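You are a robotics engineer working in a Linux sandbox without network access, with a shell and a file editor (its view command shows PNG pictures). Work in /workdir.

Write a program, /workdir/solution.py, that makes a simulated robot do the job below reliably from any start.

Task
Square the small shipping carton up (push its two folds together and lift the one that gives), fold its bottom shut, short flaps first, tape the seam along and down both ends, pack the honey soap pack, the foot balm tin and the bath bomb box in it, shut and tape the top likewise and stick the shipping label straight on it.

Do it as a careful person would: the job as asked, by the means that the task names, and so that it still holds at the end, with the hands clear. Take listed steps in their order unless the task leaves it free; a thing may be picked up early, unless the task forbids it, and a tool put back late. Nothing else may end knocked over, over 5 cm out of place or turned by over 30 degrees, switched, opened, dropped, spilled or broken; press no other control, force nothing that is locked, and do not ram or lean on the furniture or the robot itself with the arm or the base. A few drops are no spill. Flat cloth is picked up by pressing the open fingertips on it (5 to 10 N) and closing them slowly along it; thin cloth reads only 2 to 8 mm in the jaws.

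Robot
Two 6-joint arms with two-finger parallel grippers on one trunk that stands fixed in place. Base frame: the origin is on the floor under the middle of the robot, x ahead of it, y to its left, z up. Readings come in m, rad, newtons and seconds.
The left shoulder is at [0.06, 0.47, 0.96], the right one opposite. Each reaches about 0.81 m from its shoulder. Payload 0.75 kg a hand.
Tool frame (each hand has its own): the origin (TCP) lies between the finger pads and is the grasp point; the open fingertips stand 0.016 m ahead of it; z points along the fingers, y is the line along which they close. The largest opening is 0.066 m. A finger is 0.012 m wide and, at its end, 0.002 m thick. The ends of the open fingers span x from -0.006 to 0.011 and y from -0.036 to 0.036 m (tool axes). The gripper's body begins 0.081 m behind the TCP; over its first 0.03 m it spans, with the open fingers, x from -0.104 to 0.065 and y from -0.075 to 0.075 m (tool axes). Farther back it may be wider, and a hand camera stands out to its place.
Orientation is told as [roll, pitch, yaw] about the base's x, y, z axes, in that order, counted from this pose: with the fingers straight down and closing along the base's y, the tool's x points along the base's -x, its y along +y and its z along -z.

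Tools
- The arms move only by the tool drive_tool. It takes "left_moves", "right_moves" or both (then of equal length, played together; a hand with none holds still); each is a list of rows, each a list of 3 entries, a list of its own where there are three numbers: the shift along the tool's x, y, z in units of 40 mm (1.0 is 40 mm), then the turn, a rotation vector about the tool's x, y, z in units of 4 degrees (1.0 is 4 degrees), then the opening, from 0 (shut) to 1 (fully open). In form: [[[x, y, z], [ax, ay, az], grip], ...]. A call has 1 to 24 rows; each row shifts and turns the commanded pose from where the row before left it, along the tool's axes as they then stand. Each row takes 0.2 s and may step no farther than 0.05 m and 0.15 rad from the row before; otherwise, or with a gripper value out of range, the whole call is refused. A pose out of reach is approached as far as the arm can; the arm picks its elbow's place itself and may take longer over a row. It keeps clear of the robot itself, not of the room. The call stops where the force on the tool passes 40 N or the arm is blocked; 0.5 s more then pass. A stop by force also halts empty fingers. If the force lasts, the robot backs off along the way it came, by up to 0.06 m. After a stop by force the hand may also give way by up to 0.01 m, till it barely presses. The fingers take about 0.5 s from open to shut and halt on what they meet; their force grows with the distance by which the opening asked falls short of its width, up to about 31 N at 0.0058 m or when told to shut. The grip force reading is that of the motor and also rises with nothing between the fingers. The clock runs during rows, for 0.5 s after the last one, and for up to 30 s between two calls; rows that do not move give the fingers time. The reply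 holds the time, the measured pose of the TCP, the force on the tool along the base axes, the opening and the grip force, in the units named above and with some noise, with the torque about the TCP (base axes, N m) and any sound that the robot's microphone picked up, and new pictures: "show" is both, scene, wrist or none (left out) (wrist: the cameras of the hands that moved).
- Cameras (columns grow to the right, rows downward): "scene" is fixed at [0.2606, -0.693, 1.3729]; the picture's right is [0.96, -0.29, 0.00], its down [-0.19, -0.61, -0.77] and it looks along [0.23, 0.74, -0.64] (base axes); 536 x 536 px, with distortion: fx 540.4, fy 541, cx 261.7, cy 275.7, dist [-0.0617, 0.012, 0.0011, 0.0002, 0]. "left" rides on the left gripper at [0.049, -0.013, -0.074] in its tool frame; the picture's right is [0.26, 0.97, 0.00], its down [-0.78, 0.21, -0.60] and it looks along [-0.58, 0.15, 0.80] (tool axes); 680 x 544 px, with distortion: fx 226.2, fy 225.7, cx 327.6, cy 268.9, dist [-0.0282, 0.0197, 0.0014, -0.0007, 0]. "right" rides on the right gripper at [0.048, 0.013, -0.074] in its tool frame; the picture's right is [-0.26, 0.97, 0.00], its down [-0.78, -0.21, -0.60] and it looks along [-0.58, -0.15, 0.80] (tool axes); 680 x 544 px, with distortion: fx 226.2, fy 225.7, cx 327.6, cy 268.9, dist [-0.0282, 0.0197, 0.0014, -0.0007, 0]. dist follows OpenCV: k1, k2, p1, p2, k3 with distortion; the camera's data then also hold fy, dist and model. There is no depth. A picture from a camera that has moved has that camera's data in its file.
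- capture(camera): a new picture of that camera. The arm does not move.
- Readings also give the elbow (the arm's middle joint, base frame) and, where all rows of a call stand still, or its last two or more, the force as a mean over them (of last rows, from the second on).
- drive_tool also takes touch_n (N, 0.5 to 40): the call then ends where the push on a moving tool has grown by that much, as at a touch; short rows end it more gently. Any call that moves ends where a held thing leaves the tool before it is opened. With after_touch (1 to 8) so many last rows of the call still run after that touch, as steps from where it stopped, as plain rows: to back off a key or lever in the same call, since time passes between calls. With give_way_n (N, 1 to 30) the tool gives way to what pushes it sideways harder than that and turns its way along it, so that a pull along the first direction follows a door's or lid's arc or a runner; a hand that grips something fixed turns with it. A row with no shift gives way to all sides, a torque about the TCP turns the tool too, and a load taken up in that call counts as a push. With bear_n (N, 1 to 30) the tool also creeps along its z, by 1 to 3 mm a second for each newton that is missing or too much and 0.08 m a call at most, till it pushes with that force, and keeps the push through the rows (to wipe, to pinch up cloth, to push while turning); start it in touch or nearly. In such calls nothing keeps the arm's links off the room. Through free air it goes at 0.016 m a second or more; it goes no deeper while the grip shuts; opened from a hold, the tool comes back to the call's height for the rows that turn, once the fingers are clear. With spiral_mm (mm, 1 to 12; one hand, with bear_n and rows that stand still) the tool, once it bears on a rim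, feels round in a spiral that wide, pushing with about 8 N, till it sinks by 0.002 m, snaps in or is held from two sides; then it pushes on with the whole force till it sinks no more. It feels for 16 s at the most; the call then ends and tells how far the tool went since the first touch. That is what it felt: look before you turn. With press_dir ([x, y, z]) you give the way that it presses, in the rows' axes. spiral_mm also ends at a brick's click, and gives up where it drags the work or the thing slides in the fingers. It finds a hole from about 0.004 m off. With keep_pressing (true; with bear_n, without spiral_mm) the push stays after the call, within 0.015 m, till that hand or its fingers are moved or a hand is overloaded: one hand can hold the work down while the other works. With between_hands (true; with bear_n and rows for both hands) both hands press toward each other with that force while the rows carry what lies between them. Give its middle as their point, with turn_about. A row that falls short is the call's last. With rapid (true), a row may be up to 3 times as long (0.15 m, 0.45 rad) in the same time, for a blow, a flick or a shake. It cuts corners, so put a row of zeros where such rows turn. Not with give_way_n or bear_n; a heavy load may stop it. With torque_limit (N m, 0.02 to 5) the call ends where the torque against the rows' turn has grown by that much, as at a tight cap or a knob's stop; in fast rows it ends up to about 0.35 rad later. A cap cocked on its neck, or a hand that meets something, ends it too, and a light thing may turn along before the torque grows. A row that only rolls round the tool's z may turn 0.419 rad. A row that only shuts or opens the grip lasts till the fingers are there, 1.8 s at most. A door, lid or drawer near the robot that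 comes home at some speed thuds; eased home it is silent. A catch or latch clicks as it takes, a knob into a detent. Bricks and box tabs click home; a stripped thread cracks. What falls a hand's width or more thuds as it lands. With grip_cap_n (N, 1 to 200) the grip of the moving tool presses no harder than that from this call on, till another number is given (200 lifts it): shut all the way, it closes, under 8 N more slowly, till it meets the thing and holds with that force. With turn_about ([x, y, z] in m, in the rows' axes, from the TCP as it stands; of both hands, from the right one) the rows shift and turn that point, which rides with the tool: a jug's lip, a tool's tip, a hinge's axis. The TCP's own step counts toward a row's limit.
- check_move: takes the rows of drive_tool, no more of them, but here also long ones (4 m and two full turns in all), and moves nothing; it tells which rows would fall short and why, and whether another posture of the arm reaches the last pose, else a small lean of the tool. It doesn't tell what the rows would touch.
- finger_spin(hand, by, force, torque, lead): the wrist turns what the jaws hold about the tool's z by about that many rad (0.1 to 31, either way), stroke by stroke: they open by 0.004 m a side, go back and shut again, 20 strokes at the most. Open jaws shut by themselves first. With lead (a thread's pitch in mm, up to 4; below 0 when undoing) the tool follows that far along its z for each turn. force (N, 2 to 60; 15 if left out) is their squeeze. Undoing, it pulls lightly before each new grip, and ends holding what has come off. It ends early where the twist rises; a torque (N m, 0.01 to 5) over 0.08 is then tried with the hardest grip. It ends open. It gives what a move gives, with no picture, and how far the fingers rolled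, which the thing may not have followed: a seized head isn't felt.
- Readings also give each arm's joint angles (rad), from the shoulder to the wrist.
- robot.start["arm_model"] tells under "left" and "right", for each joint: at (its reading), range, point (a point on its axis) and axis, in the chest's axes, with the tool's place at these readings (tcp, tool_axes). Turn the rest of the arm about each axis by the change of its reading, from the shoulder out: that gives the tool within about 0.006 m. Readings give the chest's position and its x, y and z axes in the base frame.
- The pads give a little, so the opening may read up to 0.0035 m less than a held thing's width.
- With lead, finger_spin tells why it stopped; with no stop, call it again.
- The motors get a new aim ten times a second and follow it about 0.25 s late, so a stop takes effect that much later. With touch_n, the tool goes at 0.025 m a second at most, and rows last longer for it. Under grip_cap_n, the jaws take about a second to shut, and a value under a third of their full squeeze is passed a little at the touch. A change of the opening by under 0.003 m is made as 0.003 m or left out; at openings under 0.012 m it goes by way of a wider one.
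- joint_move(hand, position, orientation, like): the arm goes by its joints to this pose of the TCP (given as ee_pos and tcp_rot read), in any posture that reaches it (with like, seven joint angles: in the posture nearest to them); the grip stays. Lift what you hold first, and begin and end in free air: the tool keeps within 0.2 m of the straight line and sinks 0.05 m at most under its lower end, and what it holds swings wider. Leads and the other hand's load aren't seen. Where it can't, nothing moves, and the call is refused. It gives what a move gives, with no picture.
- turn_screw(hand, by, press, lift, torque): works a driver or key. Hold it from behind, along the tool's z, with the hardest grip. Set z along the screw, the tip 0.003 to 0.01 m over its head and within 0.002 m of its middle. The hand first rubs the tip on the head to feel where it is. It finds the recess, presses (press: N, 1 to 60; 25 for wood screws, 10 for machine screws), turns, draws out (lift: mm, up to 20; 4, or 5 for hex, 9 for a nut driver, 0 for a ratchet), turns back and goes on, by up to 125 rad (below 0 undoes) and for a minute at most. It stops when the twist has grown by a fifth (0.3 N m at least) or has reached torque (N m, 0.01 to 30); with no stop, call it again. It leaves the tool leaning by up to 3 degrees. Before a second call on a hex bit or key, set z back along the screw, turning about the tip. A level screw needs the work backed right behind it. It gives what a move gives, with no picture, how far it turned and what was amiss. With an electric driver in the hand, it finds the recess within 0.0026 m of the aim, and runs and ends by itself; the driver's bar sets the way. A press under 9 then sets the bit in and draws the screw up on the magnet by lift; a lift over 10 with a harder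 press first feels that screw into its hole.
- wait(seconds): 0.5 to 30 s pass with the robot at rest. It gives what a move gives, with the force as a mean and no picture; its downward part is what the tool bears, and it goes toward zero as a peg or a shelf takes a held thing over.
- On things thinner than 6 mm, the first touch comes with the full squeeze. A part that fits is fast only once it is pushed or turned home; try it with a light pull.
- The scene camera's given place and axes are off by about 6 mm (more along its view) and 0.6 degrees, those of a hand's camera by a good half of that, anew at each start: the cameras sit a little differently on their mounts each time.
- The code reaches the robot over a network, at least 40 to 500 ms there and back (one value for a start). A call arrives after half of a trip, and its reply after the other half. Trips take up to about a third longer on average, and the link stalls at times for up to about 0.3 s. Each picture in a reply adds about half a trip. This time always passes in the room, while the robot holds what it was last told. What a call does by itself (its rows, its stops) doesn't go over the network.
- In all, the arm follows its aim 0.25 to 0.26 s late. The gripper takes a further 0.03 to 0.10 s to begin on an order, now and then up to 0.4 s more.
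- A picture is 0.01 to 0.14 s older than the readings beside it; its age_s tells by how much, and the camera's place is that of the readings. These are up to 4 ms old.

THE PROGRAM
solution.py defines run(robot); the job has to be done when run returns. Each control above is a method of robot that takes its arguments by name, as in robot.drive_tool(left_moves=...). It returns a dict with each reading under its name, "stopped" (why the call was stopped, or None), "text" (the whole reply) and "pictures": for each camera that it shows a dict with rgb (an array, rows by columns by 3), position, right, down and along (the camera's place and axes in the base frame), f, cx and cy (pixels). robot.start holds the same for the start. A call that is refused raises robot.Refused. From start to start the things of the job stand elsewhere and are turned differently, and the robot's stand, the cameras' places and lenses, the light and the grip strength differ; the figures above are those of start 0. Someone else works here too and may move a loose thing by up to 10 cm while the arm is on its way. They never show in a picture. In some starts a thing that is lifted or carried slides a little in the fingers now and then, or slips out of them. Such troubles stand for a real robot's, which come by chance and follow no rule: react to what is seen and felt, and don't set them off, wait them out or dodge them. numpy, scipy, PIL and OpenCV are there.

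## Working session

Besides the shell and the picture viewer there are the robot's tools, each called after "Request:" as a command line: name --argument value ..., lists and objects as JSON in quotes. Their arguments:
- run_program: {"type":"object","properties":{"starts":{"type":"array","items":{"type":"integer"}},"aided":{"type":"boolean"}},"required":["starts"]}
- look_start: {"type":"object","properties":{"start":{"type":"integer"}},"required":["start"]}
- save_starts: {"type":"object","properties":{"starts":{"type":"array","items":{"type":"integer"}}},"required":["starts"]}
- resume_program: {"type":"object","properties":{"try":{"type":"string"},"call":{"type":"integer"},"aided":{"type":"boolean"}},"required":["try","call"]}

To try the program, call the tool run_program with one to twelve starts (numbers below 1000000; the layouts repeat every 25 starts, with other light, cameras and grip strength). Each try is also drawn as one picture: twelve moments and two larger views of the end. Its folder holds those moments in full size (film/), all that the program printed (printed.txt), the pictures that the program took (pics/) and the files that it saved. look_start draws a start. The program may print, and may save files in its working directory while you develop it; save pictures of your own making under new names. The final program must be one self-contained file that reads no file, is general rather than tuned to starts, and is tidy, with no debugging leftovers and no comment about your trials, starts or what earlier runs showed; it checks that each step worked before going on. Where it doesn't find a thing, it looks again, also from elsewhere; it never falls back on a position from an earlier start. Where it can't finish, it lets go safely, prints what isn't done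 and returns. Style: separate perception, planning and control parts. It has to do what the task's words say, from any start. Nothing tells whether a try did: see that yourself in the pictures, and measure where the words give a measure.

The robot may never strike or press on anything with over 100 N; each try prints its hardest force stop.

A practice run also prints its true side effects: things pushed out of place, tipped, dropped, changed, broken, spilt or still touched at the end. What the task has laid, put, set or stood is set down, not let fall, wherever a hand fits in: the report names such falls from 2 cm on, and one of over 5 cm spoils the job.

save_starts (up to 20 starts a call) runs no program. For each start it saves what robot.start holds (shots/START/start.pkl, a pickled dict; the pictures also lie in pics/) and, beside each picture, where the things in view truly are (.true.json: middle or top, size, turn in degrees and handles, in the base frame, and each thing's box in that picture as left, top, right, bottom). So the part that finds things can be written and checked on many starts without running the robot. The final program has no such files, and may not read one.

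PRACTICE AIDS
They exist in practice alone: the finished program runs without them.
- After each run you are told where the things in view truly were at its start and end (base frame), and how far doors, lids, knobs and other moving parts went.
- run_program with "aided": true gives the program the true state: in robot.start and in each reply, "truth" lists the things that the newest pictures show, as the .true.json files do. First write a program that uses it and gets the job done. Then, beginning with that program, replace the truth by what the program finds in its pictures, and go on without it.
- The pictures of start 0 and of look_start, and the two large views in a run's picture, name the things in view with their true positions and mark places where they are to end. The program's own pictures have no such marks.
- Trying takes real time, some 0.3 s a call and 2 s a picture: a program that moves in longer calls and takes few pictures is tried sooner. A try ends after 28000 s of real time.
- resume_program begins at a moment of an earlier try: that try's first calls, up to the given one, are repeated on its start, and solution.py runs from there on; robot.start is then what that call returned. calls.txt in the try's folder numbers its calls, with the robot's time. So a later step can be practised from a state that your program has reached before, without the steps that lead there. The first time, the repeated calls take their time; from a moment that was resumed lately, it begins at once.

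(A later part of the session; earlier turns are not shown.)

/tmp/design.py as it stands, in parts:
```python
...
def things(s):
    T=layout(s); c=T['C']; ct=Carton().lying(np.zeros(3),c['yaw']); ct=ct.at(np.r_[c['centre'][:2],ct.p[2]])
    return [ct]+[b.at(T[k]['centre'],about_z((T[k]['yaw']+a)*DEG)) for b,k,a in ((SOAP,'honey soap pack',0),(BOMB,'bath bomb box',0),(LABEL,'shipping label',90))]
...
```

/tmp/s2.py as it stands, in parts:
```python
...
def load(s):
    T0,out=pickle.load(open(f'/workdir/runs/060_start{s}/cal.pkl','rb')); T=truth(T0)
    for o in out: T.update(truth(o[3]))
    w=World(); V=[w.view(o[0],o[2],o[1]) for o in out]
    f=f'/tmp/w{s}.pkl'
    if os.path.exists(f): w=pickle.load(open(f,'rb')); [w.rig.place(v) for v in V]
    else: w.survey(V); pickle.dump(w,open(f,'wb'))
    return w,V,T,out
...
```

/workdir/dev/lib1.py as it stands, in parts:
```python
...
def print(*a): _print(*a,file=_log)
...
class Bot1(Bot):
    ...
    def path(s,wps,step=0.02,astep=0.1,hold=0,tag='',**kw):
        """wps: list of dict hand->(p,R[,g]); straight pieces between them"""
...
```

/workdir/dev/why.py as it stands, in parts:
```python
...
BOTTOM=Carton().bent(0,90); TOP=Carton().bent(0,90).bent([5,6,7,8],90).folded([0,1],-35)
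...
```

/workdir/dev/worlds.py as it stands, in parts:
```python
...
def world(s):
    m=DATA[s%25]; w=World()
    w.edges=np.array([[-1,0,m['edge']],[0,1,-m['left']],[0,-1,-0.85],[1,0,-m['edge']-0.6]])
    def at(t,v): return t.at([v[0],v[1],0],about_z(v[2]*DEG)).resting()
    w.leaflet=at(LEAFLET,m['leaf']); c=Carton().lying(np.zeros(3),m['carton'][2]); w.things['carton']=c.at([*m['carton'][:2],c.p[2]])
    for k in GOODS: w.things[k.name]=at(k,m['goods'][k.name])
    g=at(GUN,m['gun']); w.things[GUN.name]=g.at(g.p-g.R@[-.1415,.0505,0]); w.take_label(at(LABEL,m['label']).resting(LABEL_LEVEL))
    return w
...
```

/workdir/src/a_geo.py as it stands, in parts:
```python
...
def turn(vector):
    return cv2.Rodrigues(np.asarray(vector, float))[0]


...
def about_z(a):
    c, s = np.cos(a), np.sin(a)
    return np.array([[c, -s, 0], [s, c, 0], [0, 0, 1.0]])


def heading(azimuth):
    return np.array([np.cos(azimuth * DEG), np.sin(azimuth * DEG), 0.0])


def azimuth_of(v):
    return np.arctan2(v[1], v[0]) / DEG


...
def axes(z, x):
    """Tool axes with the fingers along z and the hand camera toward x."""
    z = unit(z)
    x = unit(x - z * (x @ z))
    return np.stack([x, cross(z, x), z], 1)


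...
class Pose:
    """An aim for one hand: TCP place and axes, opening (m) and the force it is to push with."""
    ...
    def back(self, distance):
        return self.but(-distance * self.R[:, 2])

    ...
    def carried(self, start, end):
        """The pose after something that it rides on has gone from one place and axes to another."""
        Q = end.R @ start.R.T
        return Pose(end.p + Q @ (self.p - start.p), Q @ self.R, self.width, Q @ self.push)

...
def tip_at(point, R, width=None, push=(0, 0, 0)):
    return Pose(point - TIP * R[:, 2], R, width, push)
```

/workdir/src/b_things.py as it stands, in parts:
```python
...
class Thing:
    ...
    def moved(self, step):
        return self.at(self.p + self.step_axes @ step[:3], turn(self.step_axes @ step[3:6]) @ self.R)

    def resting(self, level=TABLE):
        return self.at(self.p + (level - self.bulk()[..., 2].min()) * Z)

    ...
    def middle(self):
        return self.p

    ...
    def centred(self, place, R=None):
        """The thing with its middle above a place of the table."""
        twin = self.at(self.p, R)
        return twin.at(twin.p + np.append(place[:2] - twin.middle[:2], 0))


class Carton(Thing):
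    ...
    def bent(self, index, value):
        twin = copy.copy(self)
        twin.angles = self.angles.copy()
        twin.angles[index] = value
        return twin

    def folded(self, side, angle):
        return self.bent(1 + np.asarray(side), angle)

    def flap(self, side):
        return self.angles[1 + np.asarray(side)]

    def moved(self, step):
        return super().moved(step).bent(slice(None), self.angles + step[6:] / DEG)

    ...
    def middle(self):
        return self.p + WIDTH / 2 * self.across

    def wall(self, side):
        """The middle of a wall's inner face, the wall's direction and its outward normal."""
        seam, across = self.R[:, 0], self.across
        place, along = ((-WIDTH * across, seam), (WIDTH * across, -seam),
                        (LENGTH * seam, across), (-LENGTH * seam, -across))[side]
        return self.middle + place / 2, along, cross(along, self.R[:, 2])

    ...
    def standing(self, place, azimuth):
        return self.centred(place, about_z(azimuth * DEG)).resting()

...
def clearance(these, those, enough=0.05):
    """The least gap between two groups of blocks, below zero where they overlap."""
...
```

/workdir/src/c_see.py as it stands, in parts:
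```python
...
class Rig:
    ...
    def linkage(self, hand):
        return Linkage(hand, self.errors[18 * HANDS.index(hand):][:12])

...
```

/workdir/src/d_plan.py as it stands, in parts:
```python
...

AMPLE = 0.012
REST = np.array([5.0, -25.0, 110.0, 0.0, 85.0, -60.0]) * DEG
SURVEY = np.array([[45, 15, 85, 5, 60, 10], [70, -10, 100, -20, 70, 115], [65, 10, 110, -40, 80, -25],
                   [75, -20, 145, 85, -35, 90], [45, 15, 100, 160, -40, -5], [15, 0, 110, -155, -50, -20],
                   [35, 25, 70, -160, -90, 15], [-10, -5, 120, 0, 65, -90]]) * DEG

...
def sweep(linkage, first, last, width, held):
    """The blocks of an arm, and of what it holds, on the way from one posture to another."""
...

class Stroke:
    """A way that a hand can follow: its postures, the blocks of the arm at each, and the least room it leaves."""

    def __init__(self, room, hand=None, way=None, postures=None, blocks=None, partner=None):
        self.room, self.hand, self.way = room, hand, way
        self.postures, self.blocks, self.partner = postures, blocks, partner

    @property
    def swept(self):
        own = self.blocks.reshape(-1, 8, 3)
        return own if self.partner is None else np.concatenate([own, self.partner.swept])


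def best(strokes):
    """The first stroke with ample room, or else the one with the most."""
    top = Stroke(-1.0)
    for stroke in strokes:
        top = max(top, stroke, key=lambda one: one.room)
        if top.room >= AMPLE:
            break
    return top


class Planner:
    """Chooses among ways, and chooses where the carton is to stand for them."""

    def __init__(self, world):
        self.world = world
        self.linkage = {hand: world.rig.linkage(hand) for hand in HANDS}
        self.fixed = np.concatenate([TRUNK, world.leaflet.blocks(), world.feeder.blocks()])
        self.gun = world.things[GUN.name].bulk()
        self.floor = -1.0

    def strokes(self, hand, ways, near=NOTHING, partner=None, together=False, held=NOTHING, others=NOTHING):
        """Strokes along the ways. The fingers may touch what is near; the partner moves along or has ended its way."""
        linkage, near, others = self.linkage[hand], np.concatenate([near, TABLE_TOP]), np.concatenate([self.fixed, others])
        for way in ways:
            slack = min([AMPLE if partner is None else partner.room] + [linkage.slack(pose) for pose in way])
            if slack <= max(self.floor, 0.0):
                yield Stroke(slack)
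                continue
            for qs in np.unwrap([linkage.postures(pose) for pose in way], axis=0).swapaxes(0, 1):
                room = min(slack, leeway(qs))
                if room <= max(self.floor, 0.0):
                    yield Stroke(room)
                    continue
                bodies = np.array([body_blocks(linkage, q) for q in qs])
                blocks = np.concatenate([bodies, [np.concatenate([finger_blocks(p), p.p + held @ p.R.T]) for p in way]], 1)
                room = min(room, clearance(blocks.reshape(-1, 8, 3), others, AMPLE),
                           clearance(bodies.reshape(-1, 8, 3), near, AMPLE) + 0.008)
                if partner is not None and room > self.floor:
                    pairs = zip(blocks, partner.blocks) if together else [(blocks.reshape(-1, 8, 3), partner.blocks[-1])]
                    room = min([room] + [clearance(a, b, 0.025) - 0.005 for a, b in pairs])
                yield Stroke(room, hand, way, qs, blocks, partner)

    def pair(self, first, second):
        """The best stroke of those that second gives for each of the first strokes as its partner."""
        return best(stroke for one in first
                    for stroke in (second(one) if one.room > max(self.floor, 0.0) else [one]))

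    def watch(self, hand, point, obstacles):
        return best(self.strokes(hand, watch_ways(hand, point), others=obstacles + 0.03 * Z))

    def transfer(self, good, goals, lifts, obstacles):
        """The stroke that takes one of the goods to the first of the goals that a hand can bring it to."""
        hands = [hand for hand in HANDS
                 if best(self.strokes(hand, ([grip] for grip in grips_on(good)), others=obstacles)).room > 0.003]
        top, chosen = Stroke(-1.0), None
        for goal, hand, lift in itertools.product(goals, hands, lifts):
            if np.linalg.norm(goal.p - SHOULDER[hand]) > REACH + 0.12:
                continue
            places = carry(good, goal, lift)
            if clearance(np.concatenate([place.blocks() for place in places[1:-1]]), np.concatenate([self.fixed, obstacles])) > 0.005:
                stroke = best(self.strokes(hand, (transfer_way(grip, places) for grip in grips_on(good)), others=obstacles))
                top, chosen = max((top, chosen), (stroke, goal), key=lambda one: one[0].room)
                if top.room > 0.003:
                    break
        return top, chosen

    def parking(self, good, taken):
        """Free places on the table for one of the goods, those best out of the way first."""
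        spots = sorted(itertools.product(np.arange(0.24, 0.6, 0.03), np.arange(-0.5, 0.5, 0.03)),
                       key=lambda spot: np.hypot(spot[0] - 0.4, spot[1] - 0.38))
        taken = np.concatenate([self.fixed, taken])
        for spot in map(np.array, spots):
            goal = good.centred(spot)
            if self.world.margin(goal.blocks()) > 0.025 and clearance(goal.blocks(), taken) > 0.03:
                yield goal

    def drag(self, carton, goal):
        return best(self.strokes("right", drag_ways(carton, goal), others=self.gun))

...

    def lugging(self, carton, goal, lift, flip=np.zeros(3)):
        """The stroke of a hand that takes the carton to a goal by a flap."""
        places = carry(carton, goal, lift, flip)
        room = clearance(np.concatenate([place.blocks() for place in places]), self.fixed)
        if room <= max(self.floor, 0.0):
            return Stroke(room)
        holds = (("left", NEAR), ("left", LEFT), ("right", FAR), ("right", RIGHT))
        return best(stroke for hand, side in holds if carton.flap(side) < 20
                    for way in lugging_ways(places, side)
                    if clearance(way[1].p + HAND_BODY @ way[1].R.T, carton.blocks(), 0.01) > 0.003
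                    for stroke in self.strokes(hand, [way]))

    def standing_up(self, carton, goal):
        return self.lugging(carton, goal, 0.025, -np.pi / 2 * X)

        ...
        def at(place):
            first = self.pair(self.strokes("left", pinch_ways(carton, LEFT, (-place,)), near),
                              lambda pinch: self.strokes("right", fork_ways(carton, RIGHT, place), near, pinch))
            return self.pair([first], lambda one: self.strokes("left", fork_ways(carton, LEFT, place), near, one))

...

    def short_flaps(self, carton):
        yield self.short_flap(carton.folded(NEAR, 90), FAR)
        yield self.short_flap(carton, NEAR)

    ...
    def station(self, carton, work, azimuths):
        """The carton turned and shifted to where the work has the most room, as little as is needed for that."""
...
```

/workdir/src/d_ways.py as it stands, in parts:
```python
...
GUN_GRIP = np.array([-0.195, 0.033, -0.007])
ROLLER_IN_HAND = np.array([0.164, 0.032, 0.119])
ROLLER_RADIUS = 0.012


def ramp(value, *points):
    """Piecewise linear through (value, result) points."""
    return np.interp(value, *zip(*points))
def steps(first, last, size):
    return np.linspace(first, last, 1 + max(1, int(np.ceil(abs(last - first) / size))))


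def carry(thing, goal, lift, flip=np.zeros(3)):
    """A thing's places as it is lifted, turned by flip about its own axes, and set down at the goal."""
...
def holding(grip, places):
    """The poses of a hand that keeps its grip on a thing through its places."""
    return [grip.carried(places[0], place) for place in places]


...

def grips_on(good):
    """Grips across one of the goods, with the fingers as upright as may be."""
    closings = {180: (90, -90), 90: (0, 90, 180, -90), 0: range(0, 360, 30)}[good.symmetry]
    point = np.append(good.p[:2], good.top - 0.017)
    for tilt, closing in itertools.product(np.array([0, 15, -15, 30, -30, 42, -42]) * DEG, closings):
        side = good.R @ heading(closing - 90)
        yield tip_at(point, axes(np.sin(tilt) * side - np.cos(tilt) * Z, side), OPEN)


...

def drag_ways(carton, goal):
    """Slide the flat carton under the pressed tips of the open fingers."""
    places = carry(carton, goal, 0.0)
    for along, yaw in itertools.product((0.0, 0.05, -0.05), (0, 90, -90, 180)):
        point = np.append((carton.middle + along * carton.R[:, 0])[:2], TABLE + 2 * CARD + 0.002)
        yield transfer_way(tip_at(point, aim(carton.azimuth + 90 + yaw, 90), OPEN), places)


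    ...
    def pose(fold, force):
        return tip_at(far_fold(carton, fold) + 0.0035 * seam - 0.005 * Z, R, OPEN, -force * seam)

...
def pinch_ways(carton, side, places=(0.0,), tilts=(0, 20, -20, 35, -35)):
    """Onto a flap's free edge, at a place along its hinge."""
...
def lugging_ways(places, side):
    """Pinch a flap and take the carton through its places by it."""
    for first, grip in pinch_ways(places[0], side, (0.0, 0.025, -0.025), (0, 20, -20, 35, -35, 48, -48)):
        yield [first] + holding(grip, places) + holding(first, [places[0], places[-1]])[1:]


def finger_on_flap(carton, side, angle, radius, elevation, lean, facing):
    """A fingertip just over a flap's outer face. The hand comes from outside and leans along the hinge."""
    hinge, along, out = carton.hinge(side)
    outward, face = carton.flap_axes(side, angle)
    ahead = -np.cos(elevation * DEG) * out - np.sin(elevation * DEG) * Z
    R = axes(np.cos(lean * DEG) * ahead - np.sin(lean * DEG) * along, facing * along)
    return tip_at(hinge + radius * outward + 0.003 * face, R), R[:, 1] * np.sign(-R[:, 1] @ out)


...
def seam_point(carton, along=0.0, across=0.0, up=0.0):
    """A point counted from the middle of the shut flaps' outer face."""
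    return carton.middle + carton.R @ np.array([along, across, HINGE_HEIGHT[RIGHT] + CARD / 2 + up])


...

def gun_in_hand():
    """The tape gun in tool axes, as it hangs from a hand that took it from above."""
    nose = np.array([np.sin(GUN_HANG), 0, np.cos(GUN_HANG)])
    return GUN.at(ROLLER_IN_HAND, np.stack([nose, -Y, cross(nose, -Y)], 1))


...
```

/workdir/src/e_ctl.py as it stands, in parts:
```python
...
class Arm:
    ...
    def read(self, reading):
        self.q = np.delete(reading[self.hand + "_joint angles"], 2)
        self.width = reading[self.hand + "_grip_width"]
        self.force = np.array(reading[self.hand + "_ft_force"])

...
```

```bash
cd /workdir; sed -n 1,200p dev/lib1.py | grep -n "def cstate" -A32; cat dev/tr.py dev/layouts.py; cat solution.py | head -60; python3 -c "
import json;d=json.load(open('shots/2/pics/000_scene.true.json'));print(json.dumps(d)[:3500])"
```

```text
10:def cstate(r):
11-    T=truth(r); o=[]
12-    if 'C' in T: c=T['C']; o.append(f"C{c['centre']} y{c['yaw']} t{c['tilt']}")
13-    for k,t in sorted(T.items()):
14-        if k.startswith('C ') and 'now' in t: o.append(''.join(w[0] for w in k.split()[1:]).replace('bbf','Bb').replace('btf','Bt').replace('fbf','Fb').replace('ftf','Ft').replace('lbf','Lb').replace('ltf','Lt').replace('rbf','Rb').replace('rtf','Rt')+'=%.0f'%t['now'])
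15-    return ' '.join(o)
16-def records(f):
17-    with open(f,'rb') as fh:
18-        while True:
19-            try: yield pickle.load(fh)
20-            except EOFError: return
21-class Bot1(Bot):
22-    def __init__(s,robot):
23-        super().__init__(robot)
24-        st=robot.start
25-        if st['time']>0:
26-            import glob
27-            for f in sorted(glob.glob('/workdir/runs/*/data.pkl'),reverse=True):
28-                hit=[r for r in records(f) if -0.051<st['time']-r[2]['time']<2.0 and np.allclose(r[2]['right_ee_pos'],st['right_ee_pos'],atol=1e-3) and np.allclose(r[2]['left_ee_pos'],st['left_ee_pos'],atol=1e-3)]
29-                if hit:
30-                    r=hit[-1]; s.cmd=r[1]
31-                    if len(r)>3: s.g=r[3]
32-                    print('restored',f,r[0]); break
33-            else: raise RuntimeError('not restored')
34-    def path(s,wps,step=0.02,astep=0.1,hold=0,tag='',**kw):
35-        """wps: list of dict hand->(p,R[,g]); straight pieces between them"""
36-        hands=sorted({h for w in wps for h in w})
37-        qq={h:q6(s.last,h) for h in hands}; bad=set()
38-        rows={h:[] for h in hands}; poses={h:[] for h in hands}
39-        for w in wps:
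40-            n=1
41-            for h,t in w.items():
42-                p,R=s.cmd[h]
"""truth helpers for the new src"""
import sys,pickle,json,glob,time; sys.path.insert(0,'/workdir/src'); sys.path.insert(0,'/workdir/dev')
import numpy as np
np.set_printoptions(precision=3,suppress=True,linewidth=200)
def truth(lst): return {t['name'].replace('small shipping carton','C'):t for t in lst or []}
def overlay(view,things,rgb=None,k=1):
    import cv2
    from c_see import Outline
    im=np.clip(np.exp(view.logs)-4,0,255).astype(np.uint8) if rgb is None else rgb.copy()
    im=cv2.resize(im,None,fx=k,fy=k)
    for t in things:
        for u in Outline(view,t.blocks(),0.004).pixels: cv2.circle(im,tuple(np.round((u+0.5)*k-0.5).astype(int).tolist()),0 if k<1.5 else 1,(255,0,0),-1)
    return im
def sheet(ims,cols,w=450,path='/tmp/a.png'):
    import cv2
    from PIL import Image
    ims=[cv2.resize(i,(w,int(i.shape[0]*w/i.shape[1])),interpolation=cv2.INTER_AREA) for i in ims]; h=max(i.shape[0] for i in ims)
    W=np.zeros((h*((len(ims)+cols-1)//cols),w*cols,3),np.uint8)
    for n,i in enumerate(ims): W[h*(n//cols):h*(n//cols)+i.shape[0],w*(n%cols):w*(n%cols+1)]=i
    Image.fromarray(W).save(path)
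import json,glob,pickle,numpy as np
def layout(s):
    T={}
    for f in sorted(glob.glob(f'/workdir/shots/{s}/pics/*.true.json')):
        d=json.load(open(f)); d=d if isinstance(d,list) else d.get('things',d)
        for t in d: T[t['name'].replace('small shipping carton','C')]=t
    return T
if __name__=='__main__':
  for s in range(25):
    T=layout(s); o=f'{s:2d}'
    for k in ('C','honey soap pack','foot balm tin','bath bomb box','label feeder','blue tape gun','leaflet'):
        t=T.get(k); o+=' | '+(f"{t['centre'][0]:.2f} {t['centre'][1]:+.2f} {t['yaw']:+4.0f}" if t else ' '*15)
    st=pickle.load(open(f'/workdir/shots/{s}/start.pkl','rb')); p=st['pictures']['scene']
    print(o,'|',np.round(p['position'],2), [k for k in T if not k.startswith('C') and k not in ('honey soap pack','foot balm tin','bath bomb box','label feeder','blue tape gun','leaflet','shipping label')])
import sys,pickle; sys.path.insert(0,'/workdir/src')
from e_ctl import *
def run(robot):
    c=Control(robot); out=[]; log=open('log.txt','a',buffering=1)
    unknown=np.array([box((172,1000),(-1000,1000),(700,850)),box((600,1000),(-800,300),(700,1020))])
    def travel(h,q):
        a=c.arm[h]; o=c.arm[HANDS[1-HANDS.index(h)]]
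        for x in route(a.linkage,a.aim,q,a.width,np.concatenate([unknown,TRUNK[:1],o.blocks()])):
            c.swing(h,x); print(h,(x/DEG).round(),((a.q-x)/DEG).round(1),file=log)
    def cap(cam):
        r=robot.capture(camera=cam); out.append((cam,c.arm[cam].q.copy() if cam in HANDS else None,r['pictures'][cam],r.get('truth')))
    for h in HANDS: travel(h,REST)
    cap('scene')
    for h in HANDS:
        for q in SURVEY: travel(h,q); cap(h)
        travel(h,REST); cap(h)
    pickle.dump((robot.start.get('truth'),out),open('cal.pkl','wb'))
{"time_s": 0.0, "things": [{"name": "small shipping carton", "centre": [0.445, -0.145, 0.742], "size": [0.22, 0.101, 0.004], "yaw": -90.0, "tilt": 0, "foot_top_z": [0.74, 0.743]}, {"name": "honey soap pack", "centre": [0.461, 0.181, 0.754], "size": [0.08, 0.05, 0.028], "yaw": 15.0, "tilt": 0, "foot_top_z": [0.74, 0.768], "box": [77, 251, 106, 293]}, {"name": "small shipping carton inside", "top": [0.4, -0.145, 0.818], "size": [0.208, 0.138], "yaw": -90.0}, {"name": "foot balm tin", "centre": [0.426, 0.086, 0.756], "size": [0.054, 0.054, 0.031], "yaw": -16.0, "tilt": 0, "foot_top_z": [0.74, 0.771], "box": [118, 280, 146, 308]}, {"name": "bath bomb box", "centre": [0.329, 0.103, 0.761], "size": [0.052, 0.052, 0.042], "yaw": 121.0, "tilt": 0, "foot_top_z": [0.74, 0.782], "box": [95, 323, 133, 358]}, {"name": "shipping label", "centre": [0.585, 0.125, 0.815], "size": [0.076, 0.114, 0.0], "yaw": -90.0, "tilt": 0, "foot_top_z": [0.814, 0.816], "box": [97, 180, 144, 239]}, {"name": "small shipping carton left bottom flap", "centre": [0.36, -0.11, 0.748], "handles": [[0.33, -0.134, 0.749]], "moves": "turns", "axis": [0.0, -1.0, 0.03], "pivot": [0.398, -0.11, 0.748], "now": 0.0, "shut_open": [90.0, 0.0], "box": [187, 317, 259, 355]}, {"name":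 "small shipping carton front bottom flap", "centre": [0.356, -0.145, 0.742], "handles": [[0.326, -0.109, 0.742]], "moves": "turns", "axis": [0.0, 1.0, 0.0], "pivot": [0.394, -0.145, 0.742], "now": 0.0, "shut_open": [90.0, 0.0]}, {"name": "small shipping carton back bottom flap", "centre": [0.356, -0.295, 0.751], "handles": [[0.326, -0.331, 0.751]], "moves": "turns", "axis": [0.0, -1.0, 0.0], "pivot": [0.394, -0.295, 0.751], "now": 0.0, "shut_open": [90.0, 0.0], "box": [262, 329, 367, 381]}, {"name": "small shipping carton left wall", "centre": [0.445, -0.11, 0.748], "moves": "turns", "axis": [-1.0, 0.0, 0.0], "pivot": [0.445, -0.185, 0.749], "now": 2.0, "shut_open": [90.0, 0.0], "box": [188, 271, 263, 327]}, {"name": "small shipping carton back wall", "centre": [0.445, -0.295, 0.751], "moves": "turns", "axis": [-1.0, 0.0, 0.0], "pivot": [0.445, -0.405, 0.749], "now": 178.0, "shut_open": [90.0, 0.0], "box": [260, 280, 374, 344]}, {"name": "label feeder", "centre": [0.611, 0.125, 0.777], "size": [0.12, 0.118, 0.075], "yaw": -90.0, "tilt": 0, "foot_top_z": [0.74, 0.815], "box": [90, 167, 164, 235]}, {"name": "small shipping carton left top flap", "centre": [0.53, -0.11, 0.748], "handles": [[0.56, -0.11, 0.748]], "moves": "turns", "axis": [0.0, 1.0, -0.03], "pivot": [0.492, -0.11, 0.748], "now": 0.0, "shut_open": [90.0, 0.0], "box": [198, 237, 271, 277]}, {"name": "small shipping carton front top flap", "centre": [0.534, -0.145, 0.742], "handles": [[0.564, -0.145, 0.742]], "moves": "turns", "axis": [0.0, -1.0, 0.0], "pivot": [0.496, -0.145, 0.742], "now": 0.0, "shut_open": [90.0, 0.0], "box": [204, 236, 274, 271]}, {"name": "small shipping carton back top flap", "centre": [0.534, -0.295, 0.751], "handles": [[0.564, -0.295, 0.751]], "moves": "turns", "axis": [0.0, 1.0, 0.0],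 "pivot": [0.496, -0.295, 0.751], "now": 0.0, "shut_open": [90.0, 0.0], "box": [270, 245, 375, 294]}]}
```

View /workdir/start0/pics/000_scene.png

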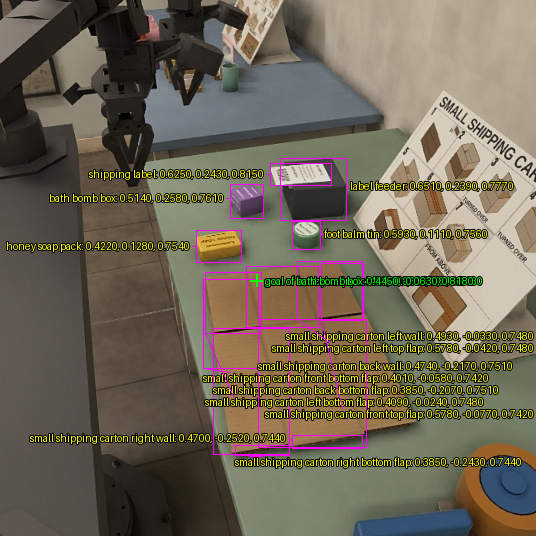

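```bash
cd /workdir; for r in 051 054 056 057 058; do echo "#### $r"; cat runs/${r}_start2/solution.py | grep -v "^import\|^from\|^$" | cut -c1-260; done
```

```text
#### 051
sys.path.insert(0,'/workdir/dev')
def run(robot):
    b=Dev(robot); T=truth(b.cap('right')); g=T['blue tape gun']; b.cap('scene')
    c,d=box(b); n=np.cross(Z,d); t=-d; C=np.array([c[0],c[1],0.919])
    A=b.arm['right']; L=b.arm['left']
    u=heading(g['yaw']); v=np.cross(Z,u)
    o=np.array(g['centre'])+0.1415*u-0.0505*v
    p=o-0.195*u+0.033*v; p[2]=0.762
    P=Pose(p,axes(-Z,u),0.046)
    b.swing('right',P.back(0.12))
    b.go(right=P.back(0.04)); b.go(right=P,step=0.01); b.go(right=P.but(width=0),hold=4)
    A.load=(2.0,np.array([0.05,0,0.0]))
    b.go(right=P.but(0.08*Z,width=0),step=0.01); gs(b)
    A.load=(4.5,np.array([0.05,0,0.04]))
    b.go(right=P.but(0.26*Z,width=0),step=0.012,hold=1); gs(b); b.cap('scene'); b.cap('right')
    b.swing('right',gunB(np.array([0.55,-0.3,0.92]),heading(130),0)); gs(b); b.cap('scene'); b.cap('right')
    b.go(right=gunB(C-0.17*t+0.02*Z,t,0),hold=1); gl(b,C,t); gs(b); b.cap('scene'); b.cap('right'); b.cap('left')
#### 054
sys.path.insert(0,'/workdir/dev')
def run(robot):
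    b=Dev(robot); b.cap('scene')
    for h in HANDS: b.arm[h].set_offset(OFF2[h])
    c,d=box(b); n=np.cross(Z,d); t=-d; C=np.array([c[0],c[1],0.919])
    A=b.arm['right']; L=b.arm['left']; A.load=(4.5,np.array([0.065,0,0.05]))
    def G(s,z,l,F=(0,0)): return gunT(C+(s+0.004*F[0])*t+z*Z,t,l).but(push=F[0]*t+F[1]*Z)
    b.tag='edge'
    for s,z,l,F in ((0.107,0.02,35,(0,0)),(0.135,0.02,55,(0,0)),(0.135,-0.008,55,(0,0)),(0.1255,-0.008,55,(-2,0)),(0.1255,-0.008,55,(-3,0)),(0.1255,-0.008,55,(-4,0)),(0.1255,-0.008,55,(-5,0))):
        b.go(right=G(s,z,l,F),step=0.005,hold=1); gl(b,C,t)
    b.tag='down'
    for z in (-0.016,-0.024,-0.032,-0.04,-0.048,-0.056,-0.064,-0.072,-0.08):
        b.go(right=G(0.1255,z,55,(-5,0)),step=0.005); gl(b,C,t)
    b.cap('scene')
    b.tag='cut'
    for s,z,l in ((0.1255,-0.08,48),(0.1255,-0.08,42),(0.128,-0.08,37),(0.131,-0.08,32)):
        b.go(right=G(s,z,l,(-3,0)),step=0.005,hold=1); gl(b,C,t)
    b.tag='away'
    for s,z,l in ((0.145,-0.08,35),(0.16,-0.06,35),(0.18,-0.03,25),(0.2,0.0,25),(0.2,0.05,15),(0.15,0.08,5)):
        b.go(right=G(s,z,l),step=0.01); gl(b,C,t)
    b.tag='ret'
    b.go(left=L.pose.but(0.06*n+0.09*Z,push=(0,0,0)))
    b.go(right=G(-0.1,0.08,0),step=0.04)
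    b.swing('right',gunT(np.array([0.55,-0.3,0.95]),heading(130),0))
    u=heading(5); v=np.cross(Z,u); p=np.array([0.479,-0.553,0.762])+(0.1415-0.1975)*u+(0.033-0.0505)*v
    P=Pose(p,axes(-Z,u),0.0)
    b.swing('right',P.but(0.24*Z),like=np.array([-16,5,95,0,80,159])*DEG); gs(b)
    b.go(right=P.but(0.13*Z-0.0*u)); gs(b); A.load=(2.0,np.array([0.05,0,0.0]))
    for z in (0.09,0.06,0.03,0.004): b.go(right=P.but(z*Z),step=0.008); gs(b)
    A.load=None; b.go(right=P.but(0.004*Z,width=0.05),hold=3); b.go(right=P.but(0.15*Z,width=0.05)); gs(b)
    b.cap('scene')
    b.swing('left',Pose([0.4,0.25,1.0],aim(-20,70))); b.cap('left'); b.cap('right')
#### 056
sys.path.insert(0,'/workdir/dev')
def run(robot):
    b=Dev(robot)
    for h in HANDS: b.arm[h].set_offset(OFF2[h])
    def lab(cam='right'):
        T=truth(b.cap(cam)); t=T.get('shipping label'); print('     label',t and {k:v for k,v in t.items() if k not in('name','box')})
    b.swing('right',Pose([0.50,-0.10,0.90],aim(70,35,180)))
    R=aim(0,30,-90); P=Pose([0.533,0.125,0.817],R,0.03)
    b.swing('left',P.but([-0.05,0.0,0.07])); b.go(left=P.but([-0.035,0,0.012])); b.settle('left'); lab('left')
    b.go(left=P,step=0.008,hold=1); lab(); b.go(left=P.but(width=0),hold=4); lab()
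    for dx,dz in ((0.002,0.015),(0.012,0.04),(0.03,0.07),(0.05,0.1),(0.05,0.14),(-0.03,0.16)):
        b.go(left=P.but([dx,0,dz],width=0),step=0.005); lab()
    lab('scene'); lab('left')
#### 057
sys.path.insert(0,'/workdir/dev')
def run(robot):
    b=Dev(robot); b.cap('scene')
    c,d=box(b); n=np.cross(Z,d); C=np.array([c[0],c[1],0.919]); print(C,d)
    def lab(cam='right'):
        T=truth(b.cap(cam)); t=T.get('shipping label'); print('     label',t and {k:v for k,v in t.items() if k not in('name','box','size')})
    b.swing('right',Pose([0.52,-0.2,1.03],aim(90,55)))
    R=aim(0,20,-90); P=Pose([0.529,0.125,0.820],R,0.024)
    b.swing('left',P.but([-0.03,0.03,0.1])); b.go(left=P.but([-0.035,0,0.015])); b.settle('left')
    b.go(left=P,step=0.008,hold=1); b.go(left=P.but(width=0),hold=4); lab('scene')
    b.follow([{'left':P.but([dx,0,dz],width=0)} for dx,dz in ((0.002,0.015),(0.012,0.04),(0.025,0.07),(0.025,0.1),(-0.02,0.2))],step=0.008); lab('scene')
    az=azimuth_of(d); end=C+0.037*n+0.057*d
    def hold(a,el): return Pose(end-0.111*np.cos(a*DEG)*d+(0.111*np.sin(a*DEG)+0.002)*Z,aim(az,el,-90),0)
    b.go(left=hold(33,20).but([0,0,0.03])); b.settle('left'); lab()
    b.go(left=hold(33,20),step=0.005); lab()
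    b.go(left=hold(20,20),step=0.005); lab()
    b.go(left=hold(6,20),step=0.005); lab(); lab('scene')
#### 058
sys.path.insert(0,'/workdir/dev')
def run(robot):
    b=Dev(robot); b.cap('scene')
    c,d=box(b); n=np.cross(Z,d); C=np.array([c[0],c[1],0.919]); print(C,d)
    def lab(cam='scene'):
        T=truth(b.cap(cam)); t=T.get('shipping label'); print('     label',t and {k:v for k,v in t.items() if k not in('name','box','size')})
    M=C+0.037*n
    Rr=aim(110,60)
    def poke(s,w,F=0,z=0.0): return tip_at(M+s*d+w*n+z*Z,Rr,0.0,-F*Z)
    b.go(right=poke(0.03,0,0,0.05)); b.settle('right')
    b.go(right=poke(0.03,0,0,0.005),step=0.008); b.go(right=poke(0.03,0,6),hold=2); lab()
    P=b.arm['left'].pose
    b.go(left=P.but([0,0,0.004],width=0.012),hold=3); lab()
    b.go(left=P.but(-0.015*d+0.005*Z,width=0.012),step=0.004); lab()
    b.go(left=P.but(-0.04*d+0.01*Z,width=0.012),step=0.005); lab()
    b.go(left=P.but(-0.04*d+0.08*Z+0.05*n,width=0.03)); lab('left')
    b.go(right=poke(0.03,0,0,0.03)); lab(); lab('right')
    for s in (0.0,-0.025,-0.05):
        b.follow([{'right':p} for p in (poke(s,0,0,0.012),poke(s,0,0,0.002),poke(s,0,6),poke(s,0,6))],step=0.005,hold=1)
        b.go(right=poke(s,0,0,0.015)); lab('left')
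```

```bash
cd /workdir
python3 - <<'E'
import re
s=open('src/d_ways.py').read()
old=s[s.index('def grips_on(good):'):s.index('def drag_ways')]
new='''def twins(good):
    """The good with its axes turned in each way that leaves its shape as it is."""
    return [good.at(good.p, good.R @ about_z(a * DEG)) for a in range(0, 360, good.symmetry or 30)]


def grips_on(good):
    """Grips across one of the goods, along its y, with the fingers as upright as may be."""
    point, width = np.append(good.p[:2], good.top - 0.017), np.ptp(good.shape[..., 1])
    for tilt, facing in itertools.product(np.array([0, 12, 24, -12, 35, -24, -38]) * DEG, (1, -1)):
        side = facing * good.R[:, 0]
        yield tip_at(point, axes(-np.sin(tilt) * side - np.cos(tilt) * Z, side), width + 0.004)


def transfer_way(grip, places):
    """Come from above, take a thing through its places, and leave upward."""
    way = holding(grip, places)
    return [grip.but(0.06 * Z, OPEN), grip.but(width=OPEN)] + way[1:] + [way[-2].but(0.03 * Z)]


def slots(carton, good, arrangement):
    """Places for one of the goods on the carton's floor, out of the short flaps' sweep."""
    along, across = {SOAP.name: (-0.031, (0, 0.02, -0.02)), BOMB.name: (0.028, (0.032,)),
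                     TIN.name: (0.03, (-0.032,))}[good.name]
    for gap, place in itertools.product((0.003, 0.012), across):
        spot = carton.middle + carton.R @ (np.array([along, place, 0]) * (*arrangement, 0))
        yield good.centred(spot, carton.R @ about_z(90 * DEG)).resting(TABLE + 2 * CARD + gap)


'''
s=s.replace(old,new)
s=s.replace('''def drag_ways(carton, goal):
    """Slide the flat carton under the pressed tips of the open fingers."""
    places = carry(carton, goal, 0.0)
    for along, yaw in itertools.product((0.0, 0.05, -0.05), (0, 90, -90, 180)):
''','''def drag_ways(places):
    """Slide the flat carton under the pressed tips of the open fingers."""
    carton = places[0]
    for along, yaw in itertools.product((0.0, 0.05, -0.05), (0, 90, -90, 180)):
''')
old=s[s.index('def finger_on_flap'):s.index('def finger_on_flap')]
s=s.replace('def finger_on_flap','''def shaping_ways(shapes, side):
    """Pinch a flap and keep hold of it while the carton goes through these shapes."""
    for ways in zip(*(pinch_ways(shape, side) for shape in shapes)):
        yield ways[0][:1] + [way[1] for way in ways] + ways[-1][:1]


def cage_ways(places, side):
    """The open fingertips against a wall, to slide the standing carton between two hands."""
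    place, along, out = places[0].wall(side)
    for elevation, facing in itertools.product(np.array([45, 60, 30]) * DEG, (1, -1)):
        ahead = -np.cos(elevation) * out - np.sin(elevation) * Z
        grip = tip_at(place + (CARD + (0.0085 + 0.0025 * facing) * np.sin(elevation)) * out, axes(ahead, facing * Z), OPEN)
        outside = [grip.but(0.025 * out + 0.03 * Z), grip.but(0.008 * out)]
        yield outside + holding(grip.but(push=-8 * out), places) + [pose.carried(places[0], places[-1]) for pose in outside[::-1]]


def turning_places(carton, side, sense):
    """The carton's places as it is lifted off its open flaps, turned over about a wall's normal and set down."""
    axis = Pose(carton.middle - TURNING_AXIS * Z, np.eye(3))
    turned = [Pose(np.append(axis.p[:2], TABLE + 0.165), turn(sense * a * carton.wall(side)[2])) for a in steps(0, np.pi, 0.3)]
    places = [carton] + [carton.carried(axis, pose) for pose in turned]
    return places + [places[-1].resting(TABLE + 0.003)]


def turning_ways(places, side):
    """The flat fingertips against a wall, to squeeze the carton between two hands."""
    place, along, out = places[0].wall(side)
    for facing in (1, -1):
        grip = tip_at(place + CARD * out - TURNING_AXIS * Z, axes(-out, facing * along), 0.016)
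        way = holding(grip.but(push=-15 * out), places)
        free = way[-1].but(push=(0, 0, 0))
        yield [grip.back(0.02).but(0.05 * Z), grip.back(0.012), grip] + way + [free.back(0.015), free.back(0.02).but(0.06 * Z)]


def finger_on_flap''')
s=s.replace('ROLLER_RADIUS = 0.012\n','ROLLER_RADIUS = 0.012\nTURNING_AXIS = 0.032\nLABEL_ASIDE = 0.035\nLABEL_HANG = 33\n')
s=s.replace('def gun_in_hand():','''def gun_ways(gun):
    """Onto the lying gun's handle from above, and up until the gun hangs free."""
    for swerve in (0, 6, -6, 12, -12):
        grip = Pose(gun.p + gun.R @ GUN_GRIP, axes(-Z, gun.R @ heading(swerve)), 0.046)
        yield [grip.but(0.07 * Z), grip, grip.but(0.08 * Z), grip.but(0.26 * Z)]


def gun_in_hand():''')
s+='''

def peeling_ways(label):
    """Onto the label's free end, and up and over the feeder so that it peels off."""
    ahead = label.R[:, 0]
    for elevation, roll in itertools.product((20, 30), (-90, 90)):
        grip = Pose(label.p - 0.055 * ahead + 0.005 * Z, aim(azimuth_of(ahead), elevation, roll), 0.024)
        yield ([grip.but(-0.035 * ahead + 0.04 * Z), grip.but(-0.03 * ahead + 0.012 * Z), grip]
               + [grip.but(x * ahead + z * Z) for x, z in ((0.002, 0.015), (0.012, 0.04), (0.025, 0.07), (0.025, 0.1), (0, 0.15))])


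def label_place(carton):
    """The label as it is to lie on the carton: along the seam, on the left flap."""
    return LABEL.at(seam_point(carton, 0, LABEL_ASIDE), carton.R)


def laying_ways(carton):
    """Touch down with the hanging label's far end, lower the held end round it, and draw the fingers out."""
    seam, end = carton.R[:, 0], label_place(carton).p + 0.057 * carton.R[:, 0]
    for roll in (-90, 90):
        arc = [Pose(end + 0.111 * (np.sin(a * DEG) * Z - np.cos(a * DEG) * seam) + 0.002 * Z, aim(carton.azimuth, 20, roll), 0.0)
               for a in steps(LABEL_HANG, 6, 9)]
        loose = arc[-1].but(0.004 * Z, 0.012)
        yield [arc[0].but(0.04 * Z)] + arc + [loose, loose.but(-0.04 * seam + 0.006 * Z), loose.but(-0.05 * seam + 0.07 * Z)]


def dabbing_ways(carton, places):
    """The shut fingertips over places along the label, and down on each."""
    label = label_place(carton)
    for elevation, swerve, roll in itertools.product((60, 48), (20, 0, 40), (0, 180, 90, -90)):
        R = aim(carton.azimuth + 90 + swerve, elevation, roll)
        spots = [tip_at(label.p + label.R @ (along, across, 0.003), R, 0.0) for along, across in places]
        yield [spots[0].but(0.05 * Z)] + [spot.but(lift * Z) for spot in spots for lift in (0.014, 0.0, 0.014)]
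'''
open('src/d_ways.py','w').write(s)

s=open('src/d_plan.py').read()
old=s[s.index('    def transfer(self'):s.index('    def parking')]
new='''    def putting(self, hand, goal, lift, obstacles):
        return self.strokes(hand, ([grip.but(lift * Z), grip] for grip in grips_on(goal)), others=obstacles)

    def transfer(self, good, goals, lift, obstacles):
        """The stroke that takes one of the goods to the first of the goals that a hand can bring it to."""
        hands = [hand for hand in HANDS
                 if best(stroke for twin in twins(good) for stroke in self.putting(hand, twin, lift, obstacles)).room > 0]

        def strokes():
            for goal, hand in ((goal, hand) for goal in itertools.islice(goals, 20) for hand in hands):
                for put in self.putting(hand, goal, lift, obstacles):
                    for twin in sorted(twins(good), key=lambda one: -one.R[:, 0] @ goal.R[:, 0]) if put.room > 0 else ():
                        places = carry(twin, goal, lift)
                        way = transfer_way(put.way[1].carried(goal, twin), places)
                        yield from self.strokes(hand, [way], others=obstacles, places=places)

        return best(strokes(), ENOUGH)

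    def packing(self, carton, arrangement=None):
        """For each of the goods, the left hand's stroke into its place in the carton."""
        def strokes(way):
            return [best(stroke for goal in slots(carton, good, way)
                         for stroke in self.putting("left", goal, PACKING_LIFT, carton.blocks())) for good in GOODS]

        yield best(min(strokes(way), key=lambda one: one.room) for way in ([arrangement] if arrangement else ARRANGEMENTS))

'''
s=s.replace(old,new)
s=s.replace('AMPLE = 0.012\n','AMPLE = 0.012\nENOUGH = 0.005\nPACKING_LIFT = 0.19\nARRANGEMENTS = list(itertools.product((1, -1), repeat=2))\n')
old=s[s.index('class Stroke'):s.index('class Planner')]
new='''class Stroke:
    """A way that a hand can follow: its postures, the blocks of the arm at each, and the least room it leaves.

    The partner is the other hand's stroke, and the places are those of the thing that is moved.
    """

    def __init__(self, room, hand=None, way=None, postures=None, blocks=None, partner=None, places=()):
        self.room, self.hand, self.way = room, hand, way
        self.postures, self.blocks, self.partner, self.places = postures, blocks, partner, places

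    @property
    def swept(self):
        return np.concatenate([self.blocks.reshape(-1, 8, 3), NOTHING if self.partner is None else self.partner.swept]
                              + [place.blocks() for place in self.places])


def best(strokes, wanted=AMPLE):
    """The first stroke with the room that is wanted, or else the one with the most."""
    top = Stroke(-1.0)
    for stroke in strokes:
        top = max(top, stroke, key=lambda one: one.room)
        if top.room >= wanted:
            break
    return top


'''
s=s.replace(old,new)
s=s.replace("held=NOTHING, others=NOTHING):","held=NOTHING, others=NOTHING, places=()):")
s=s.replace('''        for way in ways:
            slack = min([AMPLE if partner is None else partner.room] + [linkage.slack(pose) for pose in way])
''','''        free = clearance(np.concatenate([place.blocks() for place in places]), self.fixed) + 0.002 if places else AMPLE
        for way in ways:
            slack = min([AMPLE if partner is None else partner.room, free] + [linkage.slack(pose) for pose in way])
''')
s=s.replace("yield Stroke(slack)\n","yield Stroke(slack - AMPLE)\n").replace("                    yield Stroke(room)\n","                    yield Stroke(room - AMPLE)\n")
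s=s.replace("yield Stroke(room, hand, way, qs, blocks, partner)","yield Stroke(room, hand, way, qs, blocks, partner, places)")
s=s.replace('''    def watch(self''','''    def both(self, left_ways, right_ways, near, places):
        """The right hand's stroke, with the left hand's as its partner that moves along."""
        right_ways = list(right_ways)
        return self.pair(self.strokes("left", left_ways, near, others=self.gun, places=places),
                         lambda left: self.strokes("right", right_ways, near, left, True, others=self.gun, places=places))

    def watch(self''')
s=s.replace('''        return best(self.strokes("right", drag_ways(carton, goal), others=self.gun))''','''        places = carry(carton, goal, 0.0)
        return best(stroke for hand in HANDS[::-1] for stroke in self.strokes(hand, drag_ways(places), others=self.gun, places=places))''')
old=s[s.index('    def lugging'):s.index('    def standing_up')]
new='''    def lugging(self, carton, goal, lift=0.0, flip=np.zeros(3)):
        """The stroke of a hand that takes the carton to a goal by a flap."""
        places, blocks = carry(carton, goal, lift, flip), carton.blocks()
        holds = (("left", NEAR), ("left", LEFT), ("right", FAR), ("right", RIGHT))
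        return best(stroke for hand, side in holds if carton.flap(side) < 20 for stroke in self.strokes(
            hand, (way for way in lugging_ways(places, side) if clearance(way[1].p + HAND_BODY @ way[1].R.T, blocks, 0.01) > 0.003),
            places=places))

    def caging(self, carton, goal):
        """Both hands slide the shut carton to a goal."""
        places = carry(carton, goal, 0.0)
        return best(self.both(cage_ways(places, left), cage_ways(places, right), NOTHING, places) for left, right in OPPOSITE)

    def shaping(self, shapes, left, right):
        """Both hands pinch opposite flaps and take the carton through these shapes."""
        return self.both(shaping_ways(shapes, left), shaping_ways(shapes, right), NOTHING, shapes)

    def truing(self, carton):
        return self.shaping([carton, carton.bent(0, 94).centred(carton.middle)], NEAR, FAR)

    def splaying(self, carton):
        start = carton.flap([LEFT, RIGHT])
        return self.shaping([carton.folded([LEFT, RIGHT], start + f * (-75 - start)) for f in steps(0, 1, 0.2)], LEFT, RIGHT)

    def turning(self, carton):
        """Both hands squeeze the carton and turn it over."""
        return best(self.both(turning_ways(places, left), turning_ways(places, right), NOTHING, places)
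                    for left, right in OPPOSITE for sense in (1, -1) for places in [turning_places(carton, left, sense)])

'''
s=s.replace(old,new)
s=s.replace('ARRANGEMENTS =','OPPOSITE = ((LEFT, RIGHT), (NEAR, FAR))\nARRANGEMENTS =')
s=s.replace('''    def short_flaps(self''','''    def fetching(self, gun):
        return best(self.strokes("right", gun_ways(gun)))

    def peeling(self, carton):
        """The left hand's stroke that takes the label off the feeder, which its fingers come close to."""
        without_feeder = copy.copy(self)
        without_feeder.fixed = np.concatenate([TRUNK, self.world.leaflet.blocks()])
        return best(without_feeder.strokes("left", peeling_ways(self.world.things[LABEL.name]),
                                           self.world.feeder.blocks(), others=carton.blocks()))

    def laying(self, carton):
        """The left hand's stroke that lays the label."""
        return best(self.strokes("left", laying_ways(carton), carton.blocks()))

    def dabbing(self, carton, places, laying=None):
        """The right hand's stroke that presses the label on; the left hand may still hold it."""
        holder = NOTHING if laying is None else laying.blocks[-4:].reshape(-1, 8, 3)
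        return best(self.strokes("right", dabbing_ways(carton, places), carton.blocks(), others=holder))

    def labelling(self, carton):
        laying = self.laying(carton)
        yield laying
        yield self.dabbing(carton, DABS[:1], laying)
        yield self.dabbing(carton, DABS)
        yield self.peeling(carton)

    def short_flaps(self''')
s=s.replace('OPPOSITE =','DABS = ((0.03, 0), (0.0, 0), (-0.025, 0), (-0.048, 0), (0.048, 0))\nOPPOSITE =')
open('src/d_plan.py','w').write(s)
E
cat > /tmp/p2.py <<'E'
import sys; sys.path.insert(0,'/workdir/dev')
from why import *
def f(c,r,t0): return f'{c.middle[0]:.2f} {c.middle[1]:+.2f} {c.azimuth:+4.0f} r{r*1e3:3.0f} {time.time()-t0:2.0f}s'
def one(s):
    w=world(s); P=Planner(w); o=f'{s:2d} e{-w.edges[0,2]*-1:.2f}'
    t0=time.time(); B,room=P.station(BOTTOM.standing(np.array([0.39,-0.06]),-33),P.sealing,(-25,-35,-45)); o+=' | seal '+f(B,room,t0)
    S=B.folded(range(4),90)
    t0=time.time(); c,room=P.station(S,lambda c:iter([P.turning(c)]),(-90,-75,-60,-30,-15,0)); o+=' | turn '+f(c,room,t0)+f' cage {P.caging(S,c).room*1e3:3.0f}'
    U=TOP.folded([0,1],0).standing(c.middle,c.azimuth)
    t0=time.time(); c,room=P.station(U,lambda c:iter([P.splaying(c)]),(-45,-30,-15,0,15)); o+=' | splay '+f(c,room,t0)+f' lug {P.lugging(U,c).room*1e3:3.0f}'
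    t0=time.time(); T,room=P.station(TOP.standing(np.array([0.39,-0.06]),-33),P.closing,(-25,-35,-45)); o+=' | top '+f(T,room,t0)
    t0=time.time(); c,room=P.station(T,P.packing,(-45,-30,-15)); o+=' | pack '+f(c,room,t0)
    S=T.folded(range(4),90)
    t0=time.time(); c,room=P.station(S,P.labelling,(-45,-30,-15,0)); o+=' | label '+f(c,room,t0)+f' cage {P.caging(S,c).room*1e3:3.0f} gun {P.fetching(w.things[GUN.name]).room*1e3:.0f}'
    print(o,flush=True)
if __name__=='__main__':
    import multiprocessing as mp
    mp.Pool(2).map(one,[int(a) for a in sys.argv[1:]] or range(25),1)
E
export OMP_NUM_THREADS=1; time timeout 550 python3 /tmp/p2.py 2 0 18 21
```

```text
 0 e0.33 | seal 0.48 -0.08  -45 r 12  1s | turn 0.44 -0.04  -75 r 12  2s cage -31 | splay 0.48 -0.10  -30 r 12 12s lug  12 | top 0.47 -0.03  -39 r 12  4s | pack 0.44 +0.08  -15 r -2 65s | label 0.47 -0.03  -39 r 12  0s cage -47 gun 12
 2 e0.27 | seal 0.44 -0.04  -35 r 12  0s | turn 0.44 -0.04  -75 r 12  2s cage -54 | splay 0.44 -0.00  -30 r 12  0s lug  12 | top 0.44 -0.04  -35 r 12  0s | pack 0.40 +0.08  -45 r -2 121s | label 0.44 -0.04  -15 r 12  0s cage  -0 gun 12
21 e0.37 | seal 0.50 -0.07  -43 r 10  1s | turn 0.48 -0.12  -90 r 12  4s cage -18 | splay 0.50 -0.09  -14 r 11 15s lug  12 | top 0.49 -0.03  -35 r  2  8s | pack 0.48 +0.12  -15 r -2 50s | label 0.52 -0.04  -30 r 12  0s cage -61 gun 4
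18 e0.28 | seal 0.42 -0.10  -45 r 12  1s | turn 0.40 -0.08  -75 r 12  0s cage  12 | splay 0.40 +0.06   -7 r  9 14s lug -31 | top 0.41 -0.08  -47 r  9  4s | pack 0.40 +0.08  -45 r -2 103s | label 0.44 -0.20  -30 r 12  1s cage -10 gun 12
real	3m27.544s
user	6m43.417s
sys	0m0.253s
```

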